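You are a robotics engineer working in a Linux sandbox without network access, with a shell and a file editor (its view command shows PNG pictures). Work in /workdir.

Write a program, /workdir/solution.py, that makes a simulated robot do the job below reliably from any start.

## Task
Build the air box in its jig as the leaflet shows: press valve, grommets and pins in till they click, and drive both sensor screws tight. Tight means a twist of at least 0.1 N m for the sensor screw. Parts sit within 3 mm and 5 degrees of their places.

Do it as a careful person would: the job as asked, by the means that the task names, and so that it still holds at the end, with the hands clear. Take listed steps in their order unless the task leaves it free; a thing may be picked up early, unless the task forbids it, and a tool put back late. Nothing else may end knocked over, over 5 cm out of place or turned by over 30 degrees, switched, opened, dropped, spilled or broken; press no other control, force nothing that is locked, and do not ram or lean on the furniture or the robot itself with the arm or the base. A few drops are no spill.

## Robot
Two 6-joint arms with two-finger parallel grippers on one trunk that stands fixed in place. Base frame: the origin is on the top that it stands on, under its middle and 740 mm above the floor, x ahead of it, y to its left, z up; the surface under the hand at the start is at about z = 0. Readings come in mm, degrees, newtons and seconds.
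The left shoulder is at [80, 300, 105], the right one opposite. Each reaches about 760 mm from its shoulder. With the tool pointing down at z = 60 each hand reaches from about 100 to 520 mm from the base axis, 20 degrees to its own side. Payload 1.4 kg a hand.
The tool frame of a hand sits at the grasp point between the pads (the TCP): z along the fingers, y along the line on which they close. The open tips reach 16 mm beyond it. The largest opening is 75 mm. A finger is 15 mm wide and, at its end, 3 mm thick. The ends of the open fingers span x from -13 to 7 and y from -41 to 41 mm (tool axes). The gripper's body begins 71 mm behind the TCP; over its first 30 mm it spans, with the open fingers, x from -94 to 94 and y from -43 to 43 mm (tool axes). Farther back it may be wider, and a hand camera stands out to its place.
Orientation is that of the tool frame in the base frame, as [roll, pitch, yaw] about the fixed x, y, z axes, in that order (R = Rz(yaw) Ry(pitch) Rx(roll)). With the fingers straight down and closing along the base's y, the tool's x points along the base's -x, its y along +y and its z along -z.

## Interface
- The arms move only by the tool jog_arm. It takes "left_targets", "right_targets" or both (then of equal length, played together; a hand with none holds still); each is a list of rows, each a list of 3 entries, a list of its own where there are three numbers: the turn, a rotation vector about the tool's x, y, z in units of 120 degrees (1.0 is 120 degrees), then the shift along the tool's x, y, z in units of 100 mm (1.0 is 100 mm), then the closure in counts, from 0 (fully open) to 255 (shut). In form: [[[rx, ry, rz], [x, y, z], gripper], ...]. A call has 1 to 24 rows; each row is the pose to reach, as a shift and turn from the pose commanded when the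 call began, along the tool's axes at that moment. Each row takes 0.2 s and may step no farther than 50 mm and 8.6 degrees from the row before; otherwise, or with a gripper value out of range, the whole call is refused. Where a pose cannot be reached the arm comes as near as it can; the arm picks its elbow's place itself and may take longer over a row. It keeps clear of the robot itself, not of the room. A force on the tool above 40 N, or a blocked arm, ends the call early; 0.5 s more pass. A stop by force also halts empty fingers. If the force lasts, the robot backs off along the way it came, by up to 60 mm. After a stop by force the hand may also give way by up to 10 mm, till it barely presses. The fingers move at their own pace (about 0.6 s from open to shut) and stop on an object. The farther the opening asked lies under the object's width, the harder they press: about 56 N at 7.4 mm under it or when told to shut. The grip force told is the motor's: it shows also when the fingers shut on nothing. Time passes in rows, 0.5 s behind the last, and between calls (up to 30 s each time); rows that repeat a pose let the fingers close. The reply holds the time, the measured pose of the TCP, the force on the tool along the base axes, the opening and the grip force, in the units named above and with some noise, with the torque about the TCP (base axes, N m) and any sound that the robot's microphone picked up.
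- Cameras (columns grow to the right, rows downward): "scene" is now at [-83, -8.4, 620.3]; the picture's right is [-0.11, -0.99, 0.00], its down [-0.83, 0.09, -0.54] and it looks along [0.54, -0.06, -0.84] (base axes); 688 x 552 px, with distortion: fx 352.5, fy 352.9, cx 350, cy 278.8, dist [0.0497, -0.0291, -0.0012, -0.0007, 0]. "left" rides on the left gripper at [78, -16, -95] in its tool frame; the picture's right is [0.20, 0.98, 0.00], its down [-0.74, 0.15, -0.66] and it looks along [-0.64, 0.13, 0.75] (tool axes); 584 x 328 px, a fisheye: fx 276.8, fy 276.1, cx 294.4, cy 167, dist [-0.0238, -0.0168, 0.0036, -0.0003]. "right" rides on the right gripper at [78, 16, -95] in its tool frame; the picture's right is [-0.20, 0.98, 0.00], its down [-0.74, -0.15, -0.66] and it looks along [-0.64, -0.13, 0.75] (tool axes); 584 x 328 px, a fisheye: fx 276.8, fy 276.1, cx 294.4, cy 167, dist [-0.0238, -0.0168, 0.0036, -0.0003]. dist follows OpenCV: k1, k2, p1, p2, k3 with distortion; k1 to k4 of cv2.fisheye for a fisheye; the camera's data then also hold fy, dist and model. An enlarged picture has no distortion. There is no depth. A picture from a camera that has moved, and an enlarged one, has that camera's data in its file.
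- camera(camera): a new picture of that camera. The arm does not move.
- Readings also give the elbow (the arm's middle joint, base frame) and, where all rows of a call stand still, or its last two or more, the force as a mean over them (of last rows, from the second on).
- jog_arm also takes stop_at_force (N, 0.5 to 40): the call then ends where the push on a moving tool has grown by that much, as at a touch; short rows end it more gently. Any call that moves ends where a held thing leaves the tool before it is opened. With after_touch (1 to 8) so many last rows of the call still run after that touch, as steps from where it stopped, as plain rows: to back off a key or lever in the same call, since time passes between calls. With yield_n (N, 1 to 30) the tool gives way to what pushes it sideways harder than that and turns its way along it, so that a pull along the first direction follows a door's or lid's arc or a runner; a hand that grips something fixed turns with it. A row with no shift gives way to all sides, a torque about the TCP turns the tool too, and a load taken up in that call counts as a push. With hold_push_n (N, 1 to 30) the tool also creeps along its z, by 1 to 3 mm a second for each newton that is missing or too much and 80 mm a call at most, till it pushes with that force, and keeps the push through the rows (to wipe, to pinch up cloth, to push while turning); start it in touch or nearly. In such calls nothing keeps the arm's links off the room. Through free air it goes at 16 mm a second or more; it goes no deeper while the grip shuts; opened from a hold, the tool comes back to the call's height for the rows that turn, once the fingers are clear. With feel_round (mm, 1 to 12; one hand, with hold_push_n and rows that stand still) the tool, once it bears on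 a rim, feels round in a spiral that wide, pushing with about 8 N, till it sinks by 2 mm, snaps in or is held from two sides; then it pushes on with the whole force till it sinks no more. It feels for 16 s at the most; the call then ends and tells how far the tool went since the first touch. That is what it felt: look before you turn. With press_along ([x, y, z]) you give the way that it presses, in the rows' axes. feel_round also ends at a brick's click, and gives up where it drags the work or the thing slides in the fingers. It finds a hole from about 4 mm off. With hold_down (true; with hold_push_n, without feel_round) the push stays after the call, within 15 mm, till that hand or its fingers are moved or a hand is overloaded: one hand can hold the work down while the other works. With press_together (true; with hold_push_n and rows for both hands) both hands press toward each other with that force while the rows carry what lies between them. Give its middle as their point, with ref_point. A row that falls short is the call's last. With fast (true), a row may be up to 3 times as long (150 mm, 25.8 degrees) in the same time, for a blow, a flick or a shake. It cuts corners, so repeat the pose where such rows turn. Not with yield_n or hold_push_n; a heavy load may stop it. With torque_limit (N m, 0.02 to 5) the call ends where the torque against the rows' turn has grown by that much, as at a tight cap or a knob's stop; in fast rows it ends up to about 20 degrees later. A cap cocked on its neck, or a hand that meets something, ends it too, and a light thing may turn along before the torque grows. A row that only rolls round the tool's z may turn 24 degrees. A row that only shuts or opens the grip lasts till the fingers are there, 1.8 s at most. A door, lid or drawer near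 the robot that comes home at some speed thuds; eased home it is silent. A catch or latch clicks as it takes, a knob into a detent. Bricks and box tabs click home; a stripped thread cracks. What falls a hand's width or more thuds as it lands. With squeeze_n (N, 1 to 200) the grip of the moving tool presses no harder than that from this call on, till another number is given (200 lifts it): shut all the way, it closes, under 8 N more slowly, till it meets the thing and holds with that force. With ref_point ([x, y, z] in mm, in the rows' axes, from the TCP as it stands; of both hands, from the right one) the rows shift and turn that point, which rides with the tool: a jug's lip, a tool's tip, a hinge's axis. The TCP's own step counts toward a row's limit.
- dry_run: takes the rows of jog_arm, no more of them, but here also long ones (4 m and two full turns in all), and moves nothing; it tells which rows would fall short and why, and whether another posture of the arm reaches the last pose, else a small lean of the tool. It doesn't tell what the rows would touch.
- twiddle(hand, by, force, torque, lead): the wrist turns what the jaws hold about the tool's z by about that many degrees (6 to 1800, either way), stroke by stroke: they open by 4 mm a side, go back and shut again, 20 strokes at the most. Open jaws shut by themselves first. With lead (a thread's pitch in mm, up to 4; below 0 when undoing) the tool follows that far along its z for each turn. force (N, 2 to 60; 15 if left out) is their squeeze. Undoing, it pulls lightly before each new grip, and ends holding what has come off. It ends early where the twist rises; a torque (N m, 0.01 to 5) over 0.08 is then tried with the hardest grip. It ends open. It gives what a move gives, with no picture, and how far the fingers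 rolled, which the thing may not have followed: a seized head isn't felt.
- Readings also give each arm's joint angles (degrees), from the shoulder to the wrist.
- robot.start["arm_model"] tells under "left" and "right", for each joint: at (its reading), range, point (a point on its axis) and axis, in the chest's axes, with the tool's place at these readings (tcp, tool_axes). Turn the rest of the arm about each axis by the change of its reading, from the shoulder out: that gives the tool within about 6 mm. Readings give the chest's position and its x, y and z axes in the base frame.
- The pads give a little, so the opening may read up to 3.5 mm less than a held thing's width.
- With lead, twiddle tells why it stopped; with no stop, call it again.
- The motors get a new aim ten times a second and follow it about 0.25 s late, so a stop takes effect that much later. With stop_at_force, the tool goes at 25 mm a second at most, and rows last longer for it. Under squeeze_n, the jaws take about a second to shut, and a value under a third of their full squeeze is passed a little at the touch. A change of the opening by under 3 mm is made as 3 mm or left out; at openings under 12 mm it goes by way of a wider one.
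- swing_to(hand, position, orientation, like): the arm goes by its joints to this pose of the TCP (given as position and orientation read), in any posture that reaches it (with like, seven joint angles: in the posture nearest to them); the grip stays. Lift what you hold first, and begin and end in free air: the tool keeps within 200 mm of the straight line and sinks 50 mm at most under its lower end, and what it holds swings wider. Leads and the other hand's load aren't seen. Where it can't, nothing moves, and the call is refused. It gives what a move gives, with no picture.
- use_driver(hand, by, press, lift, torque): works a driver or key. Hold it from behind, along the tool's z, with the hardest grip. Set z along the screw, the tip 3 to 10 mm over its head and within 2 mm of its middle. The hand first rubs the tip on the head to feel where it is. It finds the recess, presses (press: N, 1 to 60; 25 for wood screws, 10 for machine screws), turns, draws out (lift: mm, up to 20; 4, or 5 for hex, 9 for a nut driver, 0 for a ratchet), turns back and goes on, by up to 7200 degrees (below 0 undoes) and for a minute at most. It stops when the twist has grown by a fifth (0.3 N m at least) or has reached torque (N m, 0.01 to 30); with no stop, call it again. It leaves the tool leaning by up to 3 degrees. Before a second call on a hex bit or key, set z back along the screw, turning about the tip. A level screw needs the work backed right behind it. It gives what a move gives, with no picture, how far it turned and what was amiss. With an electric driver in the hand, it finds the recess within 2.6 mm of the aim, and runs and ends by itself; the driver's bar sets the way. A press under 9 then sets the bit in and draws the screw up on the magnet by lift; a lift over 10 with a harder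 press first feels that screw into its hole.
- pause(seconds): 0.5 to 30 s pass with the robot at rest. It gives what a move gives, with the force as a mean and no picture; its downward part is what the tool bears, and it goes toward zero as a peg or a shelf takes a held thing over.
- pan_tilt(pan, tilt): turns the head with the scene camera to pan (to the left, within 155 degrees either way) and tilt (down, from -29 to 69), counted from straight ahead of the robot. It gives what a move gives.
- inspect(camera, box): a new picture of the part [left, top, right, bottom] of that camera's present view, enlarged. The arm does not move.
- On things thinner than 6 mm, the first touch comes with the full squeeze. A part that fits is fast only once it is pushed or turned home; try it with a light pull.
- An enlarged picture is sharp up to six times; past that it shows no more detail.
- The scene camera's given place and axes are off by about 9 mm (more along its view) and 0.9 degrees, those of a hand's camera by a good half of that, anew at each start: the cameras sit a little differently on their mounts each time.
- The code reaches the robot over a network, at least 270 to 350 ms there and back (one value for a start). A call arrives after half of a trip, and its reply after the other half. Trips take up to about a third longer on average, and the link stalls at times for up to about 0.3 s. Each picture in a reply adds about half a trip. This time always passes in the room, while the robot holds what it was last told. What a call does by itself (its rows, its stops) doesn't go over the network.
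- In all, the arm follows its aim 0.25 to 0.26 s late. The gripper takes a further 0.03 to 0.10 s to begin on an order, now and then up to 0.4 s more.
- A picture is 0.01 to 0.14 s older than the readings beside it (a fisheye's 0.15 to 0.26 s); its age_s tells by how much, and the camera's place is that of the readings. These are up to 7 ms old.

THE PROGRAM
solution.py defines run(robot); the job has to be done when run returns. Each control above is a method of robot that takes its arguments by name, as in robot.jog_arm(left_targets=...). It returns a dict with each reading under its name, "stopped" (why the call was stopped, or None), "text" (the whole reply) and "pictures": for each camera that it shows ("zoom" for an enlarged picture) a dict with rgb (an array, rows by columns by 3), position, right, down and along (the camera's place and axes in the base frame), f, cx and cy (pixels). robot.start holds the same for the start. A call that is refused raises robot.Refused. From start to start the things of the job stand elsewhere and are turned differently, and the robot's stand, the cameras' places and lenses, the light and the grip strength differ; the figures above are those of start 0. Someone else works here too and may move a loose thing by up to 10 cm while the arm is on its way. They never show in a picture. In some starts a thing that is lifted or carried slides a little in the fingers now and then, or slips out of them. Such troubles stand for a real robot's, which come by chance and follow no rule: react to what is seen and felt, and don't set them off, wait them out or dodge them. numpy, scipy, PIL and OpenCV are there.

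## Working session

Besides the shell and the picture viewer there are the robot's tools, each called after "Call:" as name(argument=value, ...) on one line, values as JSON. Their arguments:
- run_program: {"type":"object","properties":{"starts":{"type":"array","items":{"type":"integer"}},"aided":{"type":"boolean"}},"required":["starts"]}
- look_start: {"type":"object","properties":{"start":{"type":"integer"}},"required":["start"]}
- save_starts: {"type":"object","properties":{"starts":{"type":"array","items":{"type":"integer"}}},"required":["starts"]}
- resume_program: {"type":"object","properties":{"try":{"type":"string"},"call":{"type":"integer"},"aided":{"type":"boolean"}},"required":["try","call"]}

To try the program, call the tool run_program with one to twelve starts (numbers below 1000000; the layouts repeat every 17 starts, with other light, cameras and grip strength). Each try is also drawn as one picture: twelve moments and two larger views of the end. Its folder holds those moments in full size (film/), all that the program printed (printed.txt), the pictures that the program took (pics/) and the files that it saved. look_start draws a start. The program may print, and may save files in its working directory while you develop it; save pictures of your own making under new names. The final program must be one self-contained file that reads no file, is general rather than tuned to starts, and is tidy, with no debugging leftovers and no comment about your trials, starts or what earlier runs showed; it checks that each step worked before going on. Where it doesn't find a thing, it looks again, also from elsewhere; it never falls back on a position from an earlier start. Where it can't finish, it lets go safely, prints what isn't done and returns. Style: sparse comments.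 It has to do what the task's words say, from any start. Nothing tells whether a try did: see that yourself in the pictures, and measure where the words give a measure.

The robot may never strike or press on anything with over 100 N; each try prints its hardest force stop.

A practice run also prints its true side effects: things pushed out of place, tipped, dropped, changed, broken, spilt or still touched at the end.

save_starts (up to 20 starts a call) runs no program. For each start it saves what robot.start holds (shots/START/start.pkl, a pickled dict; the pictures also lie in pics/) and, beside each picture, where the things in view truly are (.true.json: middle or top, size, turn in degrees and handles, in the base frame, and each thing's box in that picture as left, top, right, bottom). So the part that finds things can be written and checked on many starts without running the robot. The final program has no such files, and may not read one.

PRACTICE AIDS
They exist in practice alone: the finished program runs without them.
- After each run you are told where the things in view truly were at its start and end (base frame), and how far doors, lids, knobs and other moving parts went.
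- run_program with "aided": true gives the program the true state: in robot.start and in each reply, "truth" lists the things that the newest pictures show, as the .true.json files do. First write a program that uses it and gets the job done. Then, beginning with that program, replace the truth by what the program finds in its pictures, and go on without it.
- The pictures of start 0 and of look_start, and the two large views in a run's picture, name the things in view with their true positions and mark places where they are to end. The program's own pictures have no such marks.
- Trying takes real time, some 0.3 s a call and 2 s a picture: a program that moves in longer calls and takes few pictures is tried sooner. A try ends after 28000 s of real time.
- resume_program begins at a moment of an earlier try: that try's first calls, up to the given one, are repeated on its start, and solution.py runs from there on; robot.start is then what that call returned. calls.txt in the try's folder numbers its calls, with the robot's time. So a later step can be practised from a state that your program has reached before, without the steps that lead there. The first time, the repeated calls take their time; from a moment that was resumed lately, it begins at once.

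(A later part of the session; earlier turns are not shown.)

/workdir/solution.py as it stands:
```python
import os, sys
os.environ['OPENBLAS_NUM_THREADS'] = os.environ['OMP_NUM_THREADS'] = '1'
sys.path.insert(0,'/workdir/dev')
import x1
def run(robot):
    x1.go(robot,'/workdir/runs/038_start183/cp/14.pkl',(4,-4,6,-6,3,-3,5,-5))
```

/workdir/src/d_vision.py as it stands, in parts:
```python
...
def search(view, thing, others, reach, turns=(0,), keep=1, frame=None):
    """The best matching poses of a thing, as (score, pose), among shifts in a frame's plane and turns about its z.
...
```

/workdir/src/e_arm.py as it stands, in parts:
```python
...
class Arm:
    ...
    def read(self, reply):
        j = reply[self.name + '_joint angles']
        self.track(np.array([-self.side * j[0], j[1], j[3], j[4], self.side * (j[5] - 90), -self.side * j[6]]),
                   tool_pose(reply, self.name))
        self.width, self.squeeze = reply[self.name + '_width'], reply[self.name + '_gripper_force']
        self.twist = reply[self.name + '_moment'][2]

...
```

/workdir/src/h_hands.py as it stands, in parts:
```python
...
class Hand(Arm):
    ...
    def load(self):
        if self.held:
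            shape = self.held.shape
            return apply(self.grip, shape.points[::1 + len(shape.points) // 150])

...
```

```bash
cd /workdir; cat src/e_arm.py
```

```text
# ---------------------------------------------------------------- the arms

LOW, HIGH = np.array([-148, -88, 2, -88, -88, -118.]), np.array([148, 118, 175, 88, 88, 118.])
FOREARM, TOOL = np.array([-60, 0, 245.]), np.array([44, 0, 166.3])
STIFFNESS = np.array([80, 80, 80, 10, 10, 10.])
FRICTION = np.array([.4, 1, .8, .7, .55, .5])
PLAY = np.array([.14, .05, .02, .05, .05, .05])
OPEN = 75.
SUBSETS = [used for n in range(1, 7) for used in itertools.combinations(range(6), n)]


def hinge(axis, angles, offset):
    """Poses that are shifted by offset and then turned about one of their axes."""
    T = np.zeros(np.shape(angles) + (4, 4))
    i, j = (axis + 1) % 3, (axis + 2) % 3
    T[..., axis, axis] = T[..., 3, 3] = 1
    T[..., i, i] = T[..., j, j] = np.cos(angles * DEG)
    T[..., j, i] = np.sin(angles * DEG)
    T[..., i, j] = -T[..., j, i]
    T[..., :3, 3] = offset
    return T


def links(side, q):
    """The frames at the six joints and at the tool, for any number of joint vectors."""
    a, b, c, d, e, f = np.moveaxis(np.asarray(q, float), -1, 0)
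    steps = [hinge(2, a, (60, 300 * side, 105.1)), hinge(1, b, (20, 0, 0)), hinge(1, c, (0, 0, 264)),
             hinge(1, d, FOREARM), hinge(0, -e, (0, 0, 74)), hinge(2, f, (0, 0, 0)), pose(TOOL)]
    return list(itertools.accumulate(steps, np.matmul))


def solve(side, T):
    """Joint angles for any number of tool poses; nan where out of reach."""
    R = T[..., :3, :3]
    wrist = T[..., :3, 3] - R @ TOOL - (60, 300 * side, 105.1)
    a = np.arctan2(wrist[..., 1], wrist[..., 0])
    cos, sin = np.cos(a)[..., None], np.sin(a)[..., None]
    ahead, across = cos * R[..., 0, :] + sin * R[..., 1, :], cos * R[..., 1, :] - sin * R[..., 0, :]
    e = np.arcsin(np.clip(across[..., 2], -1, 1))
    f = np.arctan2(across[..., 0], across[..., 1])
    pitch = np.arctan2(ahead[..., 2], R[..., 2, 2])
    r = np.hypot(wrist[..., 0], wrist[..., 1]) - 20 - 74 * np.sin(pitch)
    z = wrist[..., 2] - 74 * np.cos(pitch)
    length = norm(FOREARM)
    k = (r * r + z * z - 264 ** 2 - length ** 2) / (2 * 264 * length)
    bend = np.arccos(np.where(np.abs(k) < 1, k, np.nan))
    b = np.arctan2(r, z) - np.arctan2(length * np.sin(bend), 264 + length * k)
    c = bend - math.atan2(FOREARM[0], FOREARM[2])
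    return wrap(np.stack([a, b, c, pitch - b - c, e, f], -1) / DEG)


def leeway(q):
    """How far the joints are from their stops and the elbow from being straight."""
    room = np.minimum(np.minimum(q - LOW, HIGH - q).min(-1), np.minimum(q[..., 2] - 26, 82 - np.abs(q[..., 4])))
    return np.nan_to_num(room, nan=-99.)


def jacobian(frames, point):
    """The nudge of a point on the tool for a degree at each joint."""
    axes = np.stack([sign * F[..., :3, k] for F, k, sign in zip(frames, (2, 1, 1, 1, 0, 2), (1, 1, 1, 1, -1, 1))], -2)
    arms = np.stack([point - F[..., :3, 3] for F in frames[:6]], -2)
    return np.swapaxes(np.concatenate([np.cross(axes, arms) * DEG, axes], -1), -1, -2)


def wind_up(frames, force, point):
    """How much farther the joints must be sent for a point of the tool to push with this force."""
    return force @ jacobian(frames, point)[..., :3, :] / (1000 * DEG * DEG * STIFFNESS)


def carried(lever):
    """Turns a nudge about one point into the same nudge about a point this far off."""
    M = np.eye(6)
    M[:3, 3:] = np.cross(np.eye(3), lever).T * DEG
    return M


def holding_torques(frames):
    masses = [(1.5, 2, (0, 0, 0)), (1., 2, FOREARM / 2), (.45, 3, (0, 0, 10)), (.4, 5, (0, 0, 35)), (.9, 6, (-25, 0, -95))]
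    torques = np.zeros(6)
    for k, (mass, link, point) in enumerate(masses):
        point = (frames[1][:3, 3] + frames[2][:3, 3]) / 2 if k == 0 else apply(frames[link], point)
        torques[:k + 2] -= (9.81e-3 * mass / DEG * jacobian(frames, point)[2])[:k + 2]
    return torques


def ways_along(path):
    """The way in which each joint goes, or is next to go, at each step of a path."""
    ways, way = [], np.zeros(6)
    for step in np.diff(path, axis=0)[::-1]:
        way = np.where(np.abs(step) > .03, np.sign(step), way)
        ways.insert(0, way)
    for k in range(1, len(ways)):
        ways[k] = np.where(ways[k] == 0, ways[k - 1], ways[k])
    return ways


def tool_pose(reply, name):
    return pose(reply[name + '_position'], Rotation.from_euler('xyz', reply[name + '_orientation'], degrees=True).as_matrix())


def rows_for(moves, openings):
    """Rows for the robot, with turns that go on past half a turn without a jump."""
    rows, turn = [], np.zeros(3)
    for move, opening in zip(moves, openings):
        v = rotvec(move)
        turn = min(v, v - 360 * unit(v), key=lambda x: norm(x - turn))
        rows.append([(turn / 120).tolist(), (move[:3, 3] / 100).tolist(), round(255 * (1 - np.clip(opening / OPEN, 0, 1)))])
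    return rows


def camera_pose(picture):
    axes = np.column_stack([picture['right'], picture['down'], picture['along']])
    return pose(picture['position'], Rotation.from_matrix(axes).as_matrix())


class Setback(Exception):
    """A step failed in a way that a new look may mend."""


class Stopped(Setback):
    """A move ended early."""


class Arm:
    """One arm: its readings, a filter for where it truly is, and moves that allow for its soft joints.

    The filter holds joint offsets, give under the arm's weight, a nudge of the base, a nudge of the tool
    in its own axes, and what is left over near the present posture.
    """
    OFFSETS, GIVE, BASE, MOUNT, LOCAL = slice(0, 6), slice(6, 10), slice(10, 16), slice(16, 22), slice(22, 28)
    LEFT_OVER = np.array([.7, .7, .7, .15, .15, .15])

    def __init__(self, robot, name):
        self.robot, self.name, self.side = robot, name, 1 if name == 'left' else -1
        self.x = np.zeros(28)
        self.x[self.GIVE] = .06, .03, .22, .3
        self.P = np.diag(np.square(np.r_[.7, .5, .5, 2, 2.5, 2.5, .06, .06, .15, .2, 7, 7, 2, .4, .6, .7,
                                         1.2, .6, 1.2, .5, .5, .5, self.LEFT_OVER]))
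        self.lens = robot.start['pictures'][name]
        self.eye = self.given_eye = inv(tool_pose(robot.start, name)) @ camera_pose(self.lens)
        self.q, self.way = None, np.zeros(6)
        self.drag, self.drag_cov = np.c_[np.zeros(6), FRICTION], np.array([np.diag([.25, .2]) ** 2] * 6)
        self.held, self.calibrated, self.in_step = None, False, False
        self.opening, self.sounds, self.refused = OPEN, '', []
        self.read(robot.start)
        self.aim = self.q.copy()

    def read(self, reply):
        j = reply[self.name + '_joint angles']
        self.track(np.array([-self.side * j[0], j[1], j[3], j[4], self.side * (j[5] - 90), -self.side * j[6]]),
                   tool_pose(reply, self.name))
        self.width, self.squeeze = reply[self.name + '_width'], reply[self.name + '_gripper_force']
        self.twist = reply[self.name + '_moment'][2]

    def track(self, q, T):
        """Takes the joint readings q, made finer by the tool's pose as read."""
        frames = links(self.side, q)
        J = jacobian(frames, T[:3, 3]) / np.array([[.1]] * 3 + [[.05]] * 3)
        q = q + np.linalg.solve(J.T @ J + 400 * np.eye(6), J.T @ (between(frames[-1], T) / ([.1] * 3 + [.05] * 3)))
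        if self.q is not None:
            self.way = np.clip(self.way + (q - self.q) / .15, -1, 1)
            keep = np.ones(28)
            keep[self.LOCAL] = math.exp(-norm((q - self.q) * [2, 2, 2, 1, 1, .5]) / 120)
            self.x *= keep
            self.P *= np.outer(keep, keep)
            self.P[self.LOCAL, self.LOCAL] += np.diag(self.LEFT_OVER ** 2 * (1 - keep[-1] ** 2))
        self.q = q

    def model(self, q, way=0.):
        """The true tool pose at these readings, and how it changes with the filter's state."""
        torques = holding_torques(links(self.side, q))[1:5]
        frames = links(self.side, q + self.x[self.OFFSETS] + np.r_[0, self.x[self.GIVE] * torques, 0] - PLAY * way)
        foot = pose(frames[0][:3, 3])
        T = nudged(foot, self.x[self.BASE]) @ inv(foot) @ frames[-1] @ nudged(np.eye(4), self.x[self.MOUNT])
        J = jacobian(frames, frames[-1][:3, 3])
        return nudged(T, self.x[self.LOCAL]), np.hstack(
            [J, J[:, 1:5] * torques, carried(T[:3, 3] - foot[:3, 3]), np.kron(np.eye(2), T[:3, :3]), np.eye(6)])

    @property
    def T(self):
        return self.model(self.q, self.way)[0]

    @property
    def offsets(self):
        """About what must be added to the readings to give the joints' true angles."""
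        return self.x[self.OFFSETS] + np.r_[0, self.x[self.GIVE] * (5, 4, .3, 0), 0]

    @property
    def ends(self):
        """What must go before and after a pose of the nominal arm to give the true one."""
        foot = pose((60, 300 * self.side, 105))
        return nudged(foot, self.x[self.BASE]) @ inv(foot), nudged(np.eye(4), self.x[self.MOUNT])

    def frames(self, q):
        """Nearly the true frames of the joints and the tool, for any number of readings."""
        base, mount = self.ends
        *frames, tool = links(self.side, q + self.offsets)
        return [base @ frame for frame in frames] + [base @ tool @ mount]

    def reach(self, T):
        """Nearly the readings for any number of true tool poses."""
        base, mount = self.ends
        return solve(self.side, inv(base) @ T @ inv(mount)) - self.offsets

    def joints(self, T, way=0.):
        """The readings at which the tool is truly at T."""
        q = rough = self.reach(T)
        for _ in range(3):
            if not np.isnan(q).any():
                q = q + rough - self.reach(self.model(q, way)[0])
        return q

    def camera(self):
        """The camera's pose, its covariance, and how it changes with the filter's state."""
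        T, J = self.model(self.q, self.way)
        J = carried(T[:3, :3] @ self.eye[:3, 3]) @ J
        return T @ self.eye, J @ self.P @ J.T, J

    def picture(self, centre, radius=math.inf):
        """A view from the hand's camera that takes in a ball, or as much round its middle as there is."""
        p, size = apply(inv(self.camera()[0]), centre), np.array(self.lens['rgb'].shape[1::-1])
        half = np.clip(self.lens['f'] * radius / norm(p), size[0] / 12, size[1] / 2)
        middle = (self.lens['cx'], self.lens['cy']) + self.lens['f'] * angle(p, UP) * DEG * unit(p[:2])
        middle = np.clip(middle, half + (50, 0), size - half - (50, 0))
        zoom = self.robot.inspect(camera=self.name, box=np.r_[middle - half, middle + half].tolist())['pictures']['zoom']
        T = camera_pose(zoom) @ inv(self.given_eye)
        if norm(between(links(self.side, self.q)[-1], T)) > .4:
            self.track(solve(self.side, T), T)
        T, cov, _ = self.camera()
        view = View(zoom, T)
        view.cov = cov
        return view

    def learn(self, seen, cov):
        """Takes in a camera pose that was fitted with camera() as its prior."""
        T, prior, J = self.camera()
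        gain = self.P @ J.T @ np.linalg.inv(prior)
        self.x += gain @ between(T, seen)
        self.P += gain @ (cov - prior) @ gain.T

    def call(self, control, **arguments):
        try:
            reply = getattr(self.robot, control)(**arguments)
        except self.robot.Refused as refusal:
            self.aim, self.in_step = self.q.copy(), False
            raise Stopped(str(refusal)) from None
        self.read(reply)
        self.sounds += ''.join(line for line in reply['text'].splitlines() if line.startswith('heard'))
        if reply['stopped'] or 'out of reach' in reply['text']:
            self.aim, self.in_step = self.q.copy(), False
            self.drag_cov[:, 0, 0] += 1
            raise Stopped(reply['stopped'] or 'out of reach')

    def play(self, aims, openings=None):
        """Sends the joints through these aims, one for each row, with more rows where a step is too long."""
        self.fall_in()
        rows, last = [], self.aim
        for aim, opening in zip(aims, openings or [self.opening] * len(aims)):
            aim = np.clip(aim, LOW + .3, HIGH - .3)
            for n in itertools.count(1):
                path = np.linspace(last, aim, n + 1)
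                poses = links(self.side, path)[-1]
                if all(norm(d[:3]) < 46 and norm(d[3:]) < 8.3 for d in map(between, poses, poses[1:])):
                    break
            rows += [(q, T, opening) for q, T in zip(path[1:], poses[1:])]
            last = aim
        for first in range(0, len(rows), 24):
            path, poses, widths = zip(*rows[first:first + 24])
            targets = rows_for(inv(links(self.side, self.aim)[-1]) @ np.array(poses), widths)
            self.aim, self.opening = path[-1], widths[-1]
            self.call('jog_arm', **{self.name + '_targets': targets})

    def check(self, path, opening):
        """Asks whether the robot's own guard lets these postures pass, and remembers the first that it doesn't."""
        self.fall_in()
        rows = rows_for(inv(links(self.side, self.aim)[-1]) @ links(self.side, path)[-1], [opening] * len(path))
        short = re.search(r'row (\d+): the arm would meet', self.robot.dry_run(**{self.name + '_targets': rows})['text'])
        if short:
            self.refused.append(path[int(short[1]) - 1])
            raise Setback('the arm would meet the robot')

    def fall_in(self):
        """After a stop the motors' aim is not known; a move to a pose given outright sets it again."""
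        if not self.in_step:
            T = links(self.side, self.q)[-1]
            self.aim, self.in_step, self.drag[:, 0] = self.q.copy(), True, 0
            with suppress(Stopped):
                self.call('swing_to', hand=self.name, position=T[:3, 3].tolist(),
                          orientation=Rotation.from_matrix(T[:3, :3]).as_euler('xyz', degrees=True).tolist())

    def fingers(self, opening):
        self.play([self.aim], [opening])

    def open_up(self, opening):
        """Eases the joints and opens the fingers, even if a force stops the first calls."""
        for _ in range(5):
            with suppress(Stopped):
                return self.play([self.q + self.lag(0)] * 3, [self.opening] * 2 + [opening])
        raise Setback('the fingers do not open')

    def lag(self, way):
        """How far the aim must lead each joint for it to move this way."""
        return self.drag[:, 0] + way * self.drag[:, 1]

    def steer(self, path, rest=2, free=True, push=0., opening=None):
        """Follows joint readings, a row for each, then rests. Without a push, it ends with the joints at ease."""
        path = np.array([self.q, *path])
        if np.isnan(path).any():
            raise Stopped('out of reach')
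        ways = ways_along(path)
        aims = list(path[1:] + [self.lag(way) for way in ways] + push)
        last = aims[-1]
        aims += [last] * rest + ([] if np.any(push) else [path[-1] + self.lag(0)])
        self.play(aims, None if opening is None else [opening] * len(aims))
        travel = np.abs(np.diff(path, axis=0)).sum(0)
        self.drag_cov += np.minimum(travel.max() / 25, 1) * np.diag([.2, .06]) ** 2 + np.diag([.04, .02]) ** 2
        for j in np.nonzero(ways[-1] * free)[0]:
            h = np.array([1, ways[-1][j]])
            gain = self.drag_cov[j] @ h / (h @ self.drag_cov[j] @ h + (.08 + .01 * min(travel.max(), 15)) ** 2)
            self.drag[j] += gain * np.clip(last[j] - self.q[j] - h @ self.drag[j], -1, 1)
            self.drag_cov[j] -= np.outer(gain, h @ self.drag_cov[j])
            self.way[j] = ways[-1][j]

    def line(self, T, step=12., **options):
        """A straight move of the tool, from where it is."""
        start, d = self.T, between(self.T, T)
        n = math.ceil(max(norm(d[:3]) / step, norm(d[3:]) / 6, 1))
        way = np.clip((self.joints(T) - self.q) / .15 + self.way, -1, 1)
        path = np.array([self.joints(nudged(start, d * k / n), way) for k in range(1, n + 1)])
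        self.steer(np.where(np.abs(path - self.q).max(0) < .12, self.q, path), **options)

    def settle(self, T, point=(1, 0, 12), weights=None, within=.5, tries=5):
        """Brings a point of the tool to its place at T with as few joints as will do; gives what it is still off by.

        A joint cannot slide by less than a few tenths of a degree, so it backs off and comes again.
        """
        weights = np.diag([1, 1, 1, .25, .25, .25]) if weights is None else weights
        for attempt in range(tries + 1):
            here = self.T @ pose(point)
            d = weights @ between(here, T @ pose(point))
            if attempt == tries or norm(d) < within:
                return norm(d)
            J = weights @ jacobian(self.frames(self.q), here[:3, 3])
            options = []
            for used in map(list, SUBSETS):
                step = np.zeros(6)
                step[used] = np.linalg.solve(J[:, used].T @ J[:, used] + .01 * np.eye(len(used)), J[:, used].T @ d)
                options.append((norm(np.r_[J @ step - d, .13 * J[:, used].ravel()]) + .02 * len(used), step, used))
            _, step, used = min(options, key=lambda o: o[0])
            way = np.zeros(6)
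            way[used] = np.where(np.abs(step) > .45, np.sign(step), np.where(self.way < 0, -1, 1))[used]
            goal = self.q + step + PLAY * (way - self.way) * np.abs(way)
            back = np.where((goal - self.q) * way > .45, self.q, goal - .55 * way)
            self.steer([back] * 2 * bool(np.any(back != self.q)) + [goal])
```

```bash
cd /workdir; awk '$1>=1013 && $1<=1050 || $1>=1113 && $1<=1137' runs/038_start172/log.txt | grep -v locate | sed -E 's/  +/ /g' | cut -c1-140; grep -n "ROUND_SCREW\|STROKE_STEP" src/*.py | head; sed -n '/^def widest_stroke/,/^def /p' src/f_plan.py
```

```text
1013 gauge screw True [-0.0 0.0 -6.4 -0.2 -0.5 0.0] sup 0.80 TRUE-est [-1.8 2.7 0.5] tilt 0/1
1013 turn_screw right h 0 turn 500 window 68 push 5 tilt 0 lean 0
1018 settle 0.47
1020 back w 16.10 M 0.08 err [0.4 0.4 0.7] tip [-10.5 1.7 4.5] F [5.2 -0.6 3.4] (139, -144) True
1021 back w 16.10 M -0.03 err [-0.2 0.7 3.4] tip [-9.5 -4.4 5.2] F [4.2 0.1 2.5] (139, -144) True
1022 stroke w 0.00 M 0.07 err [1.5 0.0 1.5] tip [-2.4 -0.3 3.2] F [5.1 -0.6 3.8] (139, -144) True
1023 back w 16.10 M -0.04 err [-0.4 1.1 3.0] tip [-9.8 -4.8 3.4] F [3.7 0.0 2.5] (139, -144) True
1024 stroke w 0.00 M 0.09 err [3.5 2.2 3.3] tip [-4.4 1.6 3.4] F [5.5 -0.1 3.8] (139, -144) True
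1025 back w 16.10 M -0.03 err [-0.5 0.7 3.3] tip [-8.9 -4.8 3.0] F [3.4 -0.1 1.8] (139, -144) True
1026 stroke w 0.00 M 0.07 err [3.1 2.3 3.9] tip [-3.7 1.4 3.2] F [5.4 0.6 4.5] (139, -144) True
1028 turn_screw -> False
1032 gauge screw True [-0.1 -0.0 -6.4 -0.2 -0.6 0.0] sup 0.79 TRUE-est [-2.8 2.5 0.6] tilt 0/1
1032 turn_screw right h 0 turn 500 window 68 push 5 tilt 0 lean 0
1038 settle 0.42
1040 back w 16.10 M 0.06 err [0.6 0.4 -0.1] tip [-10.8 1.6 3.9] F [4.7 -0.1 2.9] (139, -144) True
1041 back w 16.10 M -0.07 err [-2.0 -0.6 2.1] tip [-8.5 -6.9 3.9] F [1.9 0.2 0.4] (139, -144) True
1042 stroke w 0.00 M 0.07 err [1.7 0.7 1.4] tip [-3.5 -0.9 3.1] F [3.6 -0.3 2.0] (139, -144) True
1043 back w 16.10 M -0.08 err [-0.8 -0.2 2.4] tip [-9.4 -4.9 2.7] F [2.7 0.3 3.2] (139, -144) True
1044 stroke w 0.00 M 0.03 err [2.9 1.4 2.9] tip [-4.3 1.3 2.9] F [3.1 -0.2 2.6] (139, -144) True
1045 back w 16.10 M -0.07 err [-0.9 -0.5 2.4] tip [-8.7 -5.0 2.1] F [2.8 0.3 2.2] (139, -144) True
1046 TEXT ['stopped in row 15 (right hand): the held thing left the tool; the commanded pose is now the measured one'] stopped in row 15 (ri
1046 stroke w 0.00 M -0.05 err [-1.6 -8.5 -0.1] tip [-4.5 -0.9 -0.9] F [0.5 -0.4 1.2] (139, -144) None
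1049 turn_screw -> False
1113 gauge screw True [-0.0 0.0 -6.5 -0.3 -0.5 -0.0] sup 0.80 TRUE-est [-2.8 2.7 0.6] tilt 0/1
1113 turn_screw right h 0 turn 500 window 68 push 5 tilt 0 lean 0
1119 settle 0.24
1121 back w 16.10 M 0.04 err [2.2 -0.4 0.1] tip [-9.9 3.3 4.0] F [5.4 0.3 2.9] (139, -144) True
1122 back w 16.10 M -0.08 err [1.6 -0.3 1.6] tip [-8.7 -3.1 3.4] F [3.5 0.8 3.5] (139, -144) True
1123 stroke w 0.00 M 0.06 err [4.1 0.6 1.3] tip [-3.1 1.7 3.0] F [4.2 0.5 3.3] (139, -144) True
1124 back w 16.10 M -0.05 err [1.1 -0.5 2.1] tip [-8.8 -4.6 2.4] F [2.5 0.8 2.5] (139, -144) True
1125 TEXT ['stopped in row 5 (right hand): the held thing left the tool; the commanded pose is now the measured one'] stopped in row 5 (righ
1125 stroke w 0.00 M -0.08 err [1.2 1.2 2.9] tip [-5.1 2.9 2.9] F [-1.0 -0.1 0.2] (139, -144) None
1127 back w 16.10 M -0.06 err [1.0 -0.5 1.2] tip [-8.5 -5.1 0.9] F [1.3 -0.3 1.1] (139, -144) True
1128 stroke w 9.20 M 0.16 err [0.4 1.8 1.2] tip [-14.4 -0.6 0.6] F [4.4 0.1 4.5] (139, -145) True
1129 back w 16.30 M -0.05 err [-0.1 -0.4 1.8] tip [-8.7 -5.7 -0.2] F [2.9 0.7 2.4] (139, -145) True
1130 stroke w 9.00 M 0.21 err [0.9 -0.9 2.4] tip [-11.0 -3.5 0.1] F [4.8 0.7 4.9] (139, -146) True
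1131 back w 16.10 M -0.08 err [-0.2 -0.2 1.7] tip [-8.9 -5.3 -0.3] F [3.4 0.1 3.0] (139, -146) True
1132 stroke w 9.20 M 0.23 err [0.7 -1.0 2.3] tip [-10.6 -3.2 0.0] F [5.5 1.5 5.0] (139, -147) True
1133 back w 16.10 M -0.06 err [0.4 -0.1 2.2] tip [-8.6 -4.3 0.2] F [3.8 -0.5 2.4] (139, -147) True
1134 stroke w 9.20 M 0.20 err [0.5 -1.3 2.4] tip [-10.2 -3.0 0.1] F [5.3 0.2 5.2] (139, -147) True
1136 turn_screw -> True
src/f_plan.py:11:ROUND_SCREW, STROKE_STEP = 2 * HEADS['screw'][0] + NARROW, 4
src/f_plan.py:361:    turns = np.array([pose(R=rz(-yaw)) for yaw in range(0, 360, STROKE_STEP)])
src/f_plan.py:375:            good[good] = (ground.clearance(arm, q[good], ROUND_SCREW - 2, care=-1) > -.6) & (crowding(arm, q[good]) > 75)
src/h_hands.py:564:        self.travel(climb(self, self.joints(cover.T @ tools[middle]), [height + 16])[1], ROUND_SCREW)
src/h_hands.py:585:                    self.stroke(lifted[len(path) // 2:], ROUND_SCREW)
src/h_hands.py:588:                self.stroke([path[here], *lifted[:here][::-1], path[0]], ROUND_SCREW)
src/h_hands.py:592:                    height, misses = max(0, height - STROKE_STEP * steps[last] / 360), 0
src/h_hands.py:595:                turn = min(turn, 280 if seated and not height else math.inf) - STROKE_STEP * steps[last]
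src/h_hands.py:600:            self.open_up(ROUND_SCREW)
def widest_stroke(arm, foot, ground, care):
    """The cost and the tool's poses of the best clockwise turn of the fingers round a screw that stands at foot.

    The more care, the farther the head is kept from the pads' edges, and the more level the fingers.
    """
    best, outward = (np.inf, None), unit(np.cross(foot - (60, 300 * arm.side, 0), UP))
    turns = np.array([pose(R=rz(-yaw)) for yaw in range(0, 360, STROKE_STEP)])
    tips = np.vstack([TIP + (0, 7, 0), TIP - (0, 7, 0)])
    for lean, ahead, tilt in itertools.product([*range(-50, 51, 5), -7.5, -2.5, 2.5], (2, 3, 4, 5.5), (0, 2, 4, 8)):
        rim = PAD_RIM @ ry(180 + lean).T
        along, _, rises = (rim - rim[:, 2].min() * UP)[rim[:, 2] < rim[:, 2].min() + 1.5].T
        room, head = min(ahead, np.ptp(along) - ahead), along.min() + ahead
        if room < max(1.4, ahead - 1):
            continue
        rise = rises[np.abs(along - head) < .4].min()
        tools = pose(foot, rot(tilt * outward)) @ turns @ pose((-head, 0, -rim[:, 2].min()), ry(180 + lean))
        tools[:, 2, 3] = foot[2] - (tools[:, 2, :3] @ tips.T).min(1)
        q = arm.reach(tools)
        good = (leeway(q) > 1.5) & (leeway(arm.reach(tools + 9 * RISE)) > 0)
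        if good.any():
            good[good] = (ground.clearance(arm, q[good], ROUND_SCREW - 2, care=-1) > -.6) & (crowding(arm, q[good]) > 75)
        for count in range(18, 4, -1):
            windows = (np.arange(len(tools))[:, None] + np.arange(count)) % len(tools)
            windows = windows[good[windows].all(1) & (np.abs(np.diff(q[windows], axis=1)).max((1, 2)) < 20)]
            if len(windows):
                ease = .2 * np.minimum(leeway(q)[windows].min(1), 8) - np.maximum(48 - q[windows, 2].min(1), 0) / 3
                cost = care * (12 / room + 2 * rise + .3 * tilt) - ease.max() - 10 * math.log(count - 2.5)
                best = min(best, (cost, tools[windows[ease.argmax()]]), key=lambda b: b[0])
                break
    return best
```

```bash
cd /workdir; cat > dev/_s.py <<'E'
import re,glob,collections
import numpy as np
rows=[]
for f in sorted(glob.glob('/workdir/runs/038_start*/log.txt')):
    prev=None
    for l in open(f):
        m=re.search(r'(back|stroke) w ([\d.]+) M (\S+) err \[(.*?)\] tip \[(.*?)\] F \[.*?\] \((\d+), (-?\d+)\) (\w+)',l)
        if not m: continue
        k,w,M,e,t,z,y,r=m.groups(); w=float(w); e=np.array(e.split(),float); t=np.array(t.split(),float); z=int(z)
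        if k=='back': prev=(t[2],e[2],z)
        elif prev: rows.append((int(f.split('start')[1][:3]),*prev,w,r=='True')); prev=None
R=np.array(rows,float)
for z in (139,140,141,142,143):
    S=R[R[:,3]==z]
    out=[]
    for lo in range(-2,8):
        s=S[(S[:,1]>=lo)&(S[:,1]<lo+1)]
        if len(s): out.append(f'{lo}:{int(((s[:,4]>7)&(s[:,4]<11.5)&(s[:,5]>0)).sum())}ok/{int((s[:,4]<7).sum())}empty/{int(((s[:,5]==0)&(s[:,4]>=7)).sum())}stop')
    print(z,*out)
E
python3 dev/_s.py
```

```text
139 -1:67ok/2empty/0stop 0:52ok/0empty/0stop 1:47ok/1empty/0stop 2:22ok/10empty/0stop 3:7ok/20empty/0stop 4:0ok/3empty/0stop 5:0ok/3empty/0stop 6:0ok/1empty/0stop
140 0:16ok/0empty/1stop 1:38ok/1empty/0stop 2:34ok/1empty/0stop 3:21ok/4empty/0stop 4:1ok/6empty/0stop 5:0ok/2empty/0stop
141 -1:1ok/0empty/0stop 0:10ok/0empty/0stop 1:34ok/0empty/0stop 2:27ok/0empty/0stop 3:20ok/0empty/0stop 4:4ok/0empty/0stop 5:0ok/1empty/0stop
142 -1:2ok/0empty/0stop 0:7ok/0empty/0stop 1:32ok/0empty/0stop 2:35ok/0empty/0stop 3:19ok/0empty/0stop 4:6ok/0empty/0stop
143 0:7ok/0empty/0stop 1:26ok/0empty/0stop 2:28ok/0empty/0stop 3:30ok/0empty/0stop 4:10ok/0empty/0stop 5:4ok/0empty/0stop
```

```bash
cd /workdir; cat src/g_find.py
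```

```text
# ---------------------------------------------------------------- what is on the bench

MAT = np.array([-.38, -.15, 0], np.float32)
# Ranges of red and of blue against green, and of brightness against the mat, all on a log scale.
GREY = (-.14, .14), (-.14, .14)
COLOURS = dict(
    **dict.fromkeys(PLATES, (*GREY, (.15, 9))), housing=(*GREY, (-9, -.6)), cover=(*GREY, (-.6, .05)),
    filter=((.1, 9), (-9, -.2)), sensor=((-9, -.12), (.12, 9)), grommet=((.42, 9), (-.55, .1)),
    valve=((-9, -.5), (-9, -.36)), pin=((-.15, .42), (-9, -.6)), screw=GREY, mat=((-.62, -.17), (-.33, 0)))
SPOTS = np.stack(np.meshgrid(*[np.arange(2, n, 4.) + c for n, c in zip(CELLS, CORNER)], [0.], indexing='ij'), -1)[:, :, 0]


def tints(view):
    levels = np.log(cv2.blur(view.rgb, (3, 3)) + np.float32(4))
    return np.dstack([levels[..., 0] - levels[..., 1], levels[..., 2] - levels[..., 1], levels.mean(2)])


def grey_point(view, otherwise=(0, 0, 0)):
    """What grey of the mat's brightness looks like in a picture that shows much of the mat."""
    tint = tints(view)
    green = (tint[..., 0] < -.17) & (tint[..., 1] > -.4) & (tint[..., 1] < .1) & (tint[..., 2] > 4.2)
    return np.median(tint[green], 0) - MAT if green.mean() > .03 else np.array(otherwise)


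def coloured(view, kind, grey):
    tint = tints(view) - grey
    return np.all([(tint[..., k] > low) & (tint[..., k] < high) for k, (low, high) in enumerate(COLOURS[kind])], 0)


def widened(mask, pixels):
    return cv2.dilate(mask.astype(np.uint8), np.ones((2 * round(pixels) + 1,) * 2)) > 0


def marked(view, kind, grey, others):
    """The pixels that look like a kind of small part. Bare metal also has to show edges that nothing known accounts for."""
    mask = coloured(view, kind, grey)
    if kind == 'screw':
        scale, known = view.scale(view.ground(view.size / 2)), np.zeros_like(mask)
        for thing in others:
            u, v = view.project(apply(thing.T, view.visible(thing, others, 5000)[0])).round().astype(int).T
            known[v, u] = True
        mask &= widened((view.edge_distances().min(0) == 0) & ~widened(known, 1.6 * scale), 1.5 * scale)
    return mask


def from_above(view, mask, height=0.):
    """A mask of the picture laid on the spots of the bench."""
    return cv2.remap(mask.astype(np.uint8), view.project(SPOTS + height * UP).astype(np.float32), None, cv2.INTER_NEAREST)


def peaks(values, radius, least):
    values = values.astype(np.float32)
    while values.max() > least:
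        row, column = np.unravel_index(values.argmax(), values.shape)
        yield row, column
        cv2.circle(values, (int(column), int(row)), math.ceil(radius), 0, -1)


def doubt(kind):
    """How far a thing that was found by a coarse search may be off."""
    return spread((8, 8, 8, .7, .7, 2) if kind in PLATES else (4, 4, 1.5, .4, .4, 2) if kind in LARGE else (3, 3, .6, 2.5, 2.5, 8))


class Head:
    """The scene camera."""

    def __init__(self, robot):
        self.robot, self.lens = robot, robot.start['pictures']['scene']
        self.size, self.mount, self.T = np.array(self.lens['rgb'].shape[1::-1]), pose(), None

    def picture(self, centre=None, radius=0.):
        low, high = 0 * self.size, self.size
        if centre is not None:
            p = apply(inv(self.T), centre)
            half = self.size / 2 * np.clip(2 * self.lens['f'] * radius * norm(p) / p[2] ** 2 / self.size[1], 1 / 6, 1)
            middle = np.clip((self.lens['cx'], self.lens['cy']) + self.lens['f'] * p[:2] / p[2], half, self.size - half)
            low, high = middle - half, middle + half
        zoom = self.robot.inspect(camera='scene', box=np.r_[low, high].tolist())['pictures']['zoom']
        self.T = camera_pose(zoom) @ self.mount
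        return View(zoom, self.T)


class Bench:
    """The things on the bench, and where it is bare or taken up by something else."""

    def __init__(self, robot):
        self.head = Head(robot)
        self.things = [Thing(SHAPES['pole'], pose(), 'pole')]
        self.things += [Thing(SHAPES['base'], pose((60, 300 * side, 0), rz(90 - 90 * side)), 'base') for side in (1, -1)]
        self.unknown, self.mat = np.zeros(CELLS, np.float32), np.zeros(SPOTS.shape[:2], bool)
        self.table, self.fitted, self.mistakes = self.mat, [], []

    def all(self, *kinds):
        return [t for t in self.things if t.kind in kinds]

    def one(self, kind):
        return self.all(kind)[0]

    def loose(self, *kinds):
        return [t for t in self.all(*kinds) if t not in self.fitted]

    def missing(self, kind):
        return max(0, COUNTS.get(kind, 1) - len(self.all(kind)))

    def ground(self, *without, extra=()):
        return Ground([t for t in [*self.things, *extra] if t not in without], self.unknown)

    def jostle(self):
        """The box has some play in the jig."""
        for part in set(self.fitted) & set(self.all(*LARGE, 'sensor')):
            part.cov = part.cov + spread((.7, .7, .1, .05, .05, 40 / part.shape.radius))

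    def on_table(self, points):
        row, column = np.clip((points[..., :2] - CORNER) // 4, 0, np.array(self.table.shape) - 1).astype(int).T
        return self.table[row, column]

    def survey(self):
        """Checks the loose things from the head and looks for those that are missing."""
        wide = self.head.picture()
        grey = grey_point(wide)
        mat = from_above(wide, coloured(wide, 'mat', grey) & (tints(wide)[..., 2] > grey[2] - .7))
        self.find_table(mat)
        if not self.all(*PLATES):
            self.find_plates(wide, grey)
        for kinds in (LARGE, SMALL):
            for part in self.loose(*kinds):
                if not self.still_there(self.head.picture(part.middle, part.shape.radius + 15), part, grey):
                    self.things.remove(part)
            for kind in set(kinds) & set(LARGE):
                if self.missing(kind):
                    self.find_large(wide, kind, grey)
        self.mat, self.unknown = (mat > 0) & self.table, 0 * self.unknown
        self.find_small(self.tiles(wide), self.head.picture, grey, skip=[
            p for p in self.mistakes if sum(norm(p - other) < 8 for other in self.mistakes) > 1])
        self.find_unknown(wide)

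    def find_table(self, mat):
        _, labels, stats, _ = cv2.connectedComponentsWithStats(cv2.morphologyEx(mat, cv2.MORPH_OPEN, np.ones((7, 7))))
        cells = np.argwhere((stats[labels, cv2.CC_STAT_AREA] > 1500) & (labels > 0))[:, ::-1].astype(np.int32)
        if len(cells):
            self.table = self.table | (cv2.fillConvexPoly(0 * mat, cv2.convexHull(cells), 1) > 0)

    def find_unknown(self, wide):
        """Whatever else stands ahead on the bench counts as tall."""
        other = self.table & ~self.mat & (from_above(wide, ~widened(wide.covered(self.things), 2)) > 0) & (SPOTS[..., 0] > 300)
        other = cv2.morphologyEx(other.astype(np.uint8), cv2.MORPH_OPEN, np.ones((11, 11)))
        heights = np.minimum(16 * cv2.distanceTransform(other, cv2.DIST_L2, 3), 280)
        self.unknown = cv2.resize(heights, tuple(CELLS[::-1].tolist()))

    def find_plates(self, wide, grey):
        """Finds the fixed plates, and from them and the arms' feet how the camera sits on the head."""
        given, bases, results = wide.T @ inv(self.head.mount), self.all('base'), []
        wide.cov = spread((8, 8, 18, .8, .8, .8), given)
        for wide.T in [given @ pose(depth * UP) for depth in sorted(range(-42, 43, 7), key=abs)] + scattered(given, wide.cov, 20):
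            aim_view(wide, bases, self.things, 3.5, (-1, 0, 1))
            refine([(wide, base) for base in bases], [wide], self.things, (4, 3, 2, 1.5, 1), [given])
            results.append((np.mean([wide.support(base, self.things)[0] for base in bases]), wide.T))
            if results[-1][0] > .93:
                break
        wide.T = best_of(results, 1)[0]
        self.head.mount = inv(given) @ wide.T
        for kind in PLATES:
            self.find_large(wide, kind, grey)
        plates = self.all(*PLATES)
        if self.missing('jig'):
            self.things = [t for t in self.things if t not in plates]
            raise Setback('the jig is not in view')
        for plate in plates:
            plate.T = pose(wide.ground(wide.project(plate.T[:3, 3])), rz(heading(plate.T[:3, 0])))
            plate.cov = spread((8, 8, .02, .01, .01, 2))
        refine([(wide, t) for t in plates + bases], [wide] + plates, self.things, means=[given] + [t.T for t in plates])
        self.head.mount = inv(given) @ wide.T
        pairs = [(self.head.picture(t.middle, t.shape.radius + 10), t) for t in plates + bases]
        views = [wide] + [view for view, _ in pairs]
        refine(pairs, [views] + plates, self.things, means=[given] + [t.T for t in plates])
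        self.head.mount = inv(given) @ wide.T
        for plate in plates:
            plate.cov = spread((1.2, 1.2, .3, .1, .1, .3))

    def find_large(self, wide, kind, grey):
        shape, ground, results = SHAPES[kind], self.ground(), []
        mask = from_above(wide, coloured(wide, kind, grey) & ~wide.covered(self.all(*PLATES, *LARGE) if kind in PLATES else []),
                          shape.middle[2])
        density = cv2.blur(np.float32(mask * self.table * (SPOTS[..., 0] > 120) * (SPOTS[..., 0] < 680)), (27, 27))
        for cell in itertools.islice(peaks(density, 24, .25), 6):
            thing = Thing(shape, kind=kind)
            thing.cov, found = doubt(kind), []
            for level in {0, min(12, ground.height(SPOTS[cell]))}:
                thing.T = shifted(RESTS[kind][0], SPOTS[cell] + level * UP)
                found += search(wide, thing, self.things, 45, range(0, 360, 5), 4)
            results.append((fit_best(wide, thing, self.things, best_of(found, 6)), thing))
        for _, thing in sorted(results, key=lambda r: -r[0])[:2]:
            view = self.head.picture(thing.middle, shape.radius + 15)
            flipped = thing.T @ pose(R=rz(180))
            found = [c for thing.T in (thing.T, flipped) for c in search(view, thing, self.things, 14, (-3, 0, 3), 2)]
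            support = fit_best(view, thing, self.things, best_of(found, 4))
            if support > .5:
                thing.cov = spread((1.5, 1.5, .8, .3, .3, .7))
                return self.things.append(thing)

    def still_there(self, view, part, grey):
        support, count = view.support(part, self.things, 3)
        if count < 30:
            return True
        before, cov, part.cov = part.T, part.cov, doubt(part.kind)
        support = fit_best(view, part, self.things, best_of(search(view, part, self.things, 5), 1))
        part.cov = cov
        if norm(between(before, part.T)) < 3:
            part.T = before
        return support > .5 and (part.kind in LARGE or self.colour_share(view, part, grey, self.things) > .3)

    def tiles(self, wide):
        """Enlarged pictures that cover the part of the bench within reach."""
        spots = SPOTS[self.table][::7]
        spots = spots[(norm(np.abs(spots[:, :2]) - (60, 300), axis=1) < 620) & (spots[:, 0] > 20) & (spots[:, 0] < 660)]
        spots = spots[wide.inside(wide.project(spots), 20)]
        while len(spots) > 40:
            shares = wide.project(spots) / self.head.size
            inside = distance.cdist(shares, shares[::5], 'chebyshev') < 1 / 7.5
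            centre = spots[::5][inside.sum(0).argmax()]
            p = apply(inv(wide.T), centre)
            view = self.head.picture(centre, self.head.size[1] / 6 / wide.scale(centre) * p[2] / norm(p))
            spots = spots[~view.inside(view.project(spots), 25) & ~inside[:, inside.sum(0).argmax()]]
            view.maps.clear()
            yield view

    def find_small(self, views, closer, grey, fingers=(), skip=(), on=None):
        """Looks for the missing small parts in these views, or only on one thing; closer gives a view of one place."""
        views = list(views) if any(map(self.missing, SMALL)) else []
        ground = self.ground(*self.all(*SMALL))
        for kind in filter(self.missing, SMALL):
            others, radius = [*self.things, *fingers], SHAPES[kind].radius
            seeds = sorted((s for view in views for s in self.seeds(view, kind, grey, ground, others, on)), key=lambda s: -s[0])
            tried, found = [], []
            for _, point in seeds:
                if sum(s > (.62 if kind == 'screw' else .72) for s, _ in found) >= self.missing(kind) or len(tried) > 15:
                    break
                if all(norm(point - p) > .8 * radius for p in [*tried, *skip, *[t.middle for _, t in found]]):
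                    tried.append(point)
                    view = closer(point, radius + 25)
                    support, thing = self.match(view, kind, view.project(point), ground, others)
                    support += .15 * bool(on)
                    rivals = [f for f in found if thing.overlaps(f[1])]
                    if (support > max([.5] + [s for s, _ in rivals]) and not any(map(thing.overlaps, self.all(*SMALL)))
                            and self.colour_share(view, thing, grey, others) > .3):
                        found = [f for f in found if f not in rivals] + [(support, thing)]
            self.things += best_of(found, self.missing(kind))

    def seeds(self, view, kind, grey, ground, others, on):
        """Points where a part of this kind may lie, each with its promise."""
        shape, rest = SHAPES[kind], RESTS[kind][0]
        scale = view.scale(on.middle if on else view.ground(view.size / 2))
        mask = np.float32(marked(view, kind, grey, others) & ~widened(view.covered(self.all(*SMALL, 'base', 'pole')), scale))
        if on:
            mask *= view.covered([on])
        elif kind == 'screw':
            mask *= 1 - .5 * view.covered(self.all(*LARGE))
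            known = coloured(view, 'mat', grey) | view.covered(self.all(*PLATES, *LARGE))
            mask *= cv2.blur(np.float32(known), (round(40 * scale),) * 2) > .75
        size = shape.radius * scale
        near, far = (cv2.GaussianBlur(mask, (0, 0), k * size) for k in (.5, 1.3))
        for row, column in itertools.islice(peaks(near - 1.3 * far, size, .06), 25):
            place = self.lying_at(view, (column, row), rest, shape, ground)[0]
            thing = Thing(shape, shifted(rest, place))
            if self.on_table(place) and 10 < place[0] < 680 and place[2] < 170:
                score = search(view, thing, others, .5 * shape.radius, range(0, 360, 24))[0][0] if kind == 'screw' else 0
                yield score + (near - 1.3 * far)[row, column] - .012 * min(place[2], 25), thing.middle
        view.maps.clear()

    @staticmethod
    def lying_at(view, pixel, rest, shape, ground):
        """The places on which a resting thing shows at a pixel, the lowest first."""
        levels = np.arange(0, np.clip(view.T[2, 3] - 60, 1, 170))
        places = np.array([view.ground(pixel, level + apply(rest, shape.middle)[2]) for level in levels])
        places[:, 2] = ground.height(places)
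        gaps = levels - places[:, 2]
        borne = np.abs(gaps) < .8
        borne[1:] &= ~borne[:-1]
        borne &= levels >= levels[gaps < -8].max(initial=0) - 8
        return places[borne][:3] if borne.any() else places[[np.abs(gaps).argmin()]]

    def match(self, view, kind, pixel, ground, others):
        """The likeliest pose of a small part that shows near a pixel, and how well the picture bears it out."""
        thing, results = Thing(SHAPES[kind], kind=kind), []
        thing.cov = doubt(kind)
        for reach in (.7, .35):
            starts = []
            for rest in RESTS[kind]:
                turns = [0] if kind in HEADS and abs(rest[2, 2]) > .95 else range(0, 360, 12)
                for place in self.lying_at(view, pixel, rest, thing.shape, ground):
                    thing.T = shifted(rest, place)
                    found = search(view, thing, others, reach * thing.shape.radius, turns, 3)
                    starts += [(score - .15 * k, T) for k, (score, T) in enumerate(found)]
            for T in best_of(starts, 10):
                support = fit_best(view, thing, others, [T])
                shown = len(view.visible(thing, others)[0]) / (len(view.visible(thing, border=-999)[0]) + 1)
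                points = apply(thing.T, thing.shape.points)
                astray = abs(np.percentile(ground.height(points) - points[:, 2], 98)) > 3.5
                results.append((support * min(1, .3 + shown) - .08 * astray - .002 * thing.middle[2], thing.T))
            support, thing.T = max(results, key=lambda r: r[0])
            pixel = view.project(thing.middle)
            if support < .35:
                break
        return support, thing

    @staticmethod
    def colour_share(view, thing, grey, others):
        points = apply(thing.T, .75 * view.visible(thing, others)[0] + .25 * thing.shape.middle)
        u, v = np.clip(view.project(points).round().astype(int), 0, view.size - 1).T
        return marked(view, thing.kind, grey, [t for t in others if t is not thing])[v, u].sum() / max(len(u), 20)
```

```bash
cd /tmp && rm -rf t1 && mkdir t1 && cd t1 && cat > t.py <<'E'
import pickle,time
g={'__name__':'solution'}
t=time.time(); exec(compile(open('/workdir/solution.py').read(),'solution.py','exec'),g); print('import',time.time()-t)
class R:
    start=pickle.load(open('/workdir/shots/0/start.pkl','rb'))
    class Refused(Exception): pass
    def __getattr__(s,n):
        def f(**k): raise KeyboardInterrupt('x')
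        return f
g['run'](R())
E
python3 t.py; cut -c1-150 log.txt | tail -8; ls -la cp; cd /workdir; rm -rf src_bak11; cp -r src src_bak13
```

```text
import 0.46886491775512695
    reply = getattr(self.robot, control)(**arguments)
  File "solution.py", line 2695, in f
    r=getattr(s.robot,n)(**k); s.last=r; s.t=r.get('time_s',s.t)
  File "/tmp/t1/t.py", line 8, in f
    def f(**k): raise KeyboardInterrupt('x')
                ^^^^^^^^^^^^^^^^^^^^^^^^^^^^
KeyboardInterrupt: x

total 1676
drwxr-xr-x 2 agent agent    4096 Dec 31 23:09 .
drwxr-xr-x 3 agent agent    4096 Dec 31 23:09 ..
-rw-r--r-- 1 agent agent 1707764 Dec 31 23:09 0.pkl
```

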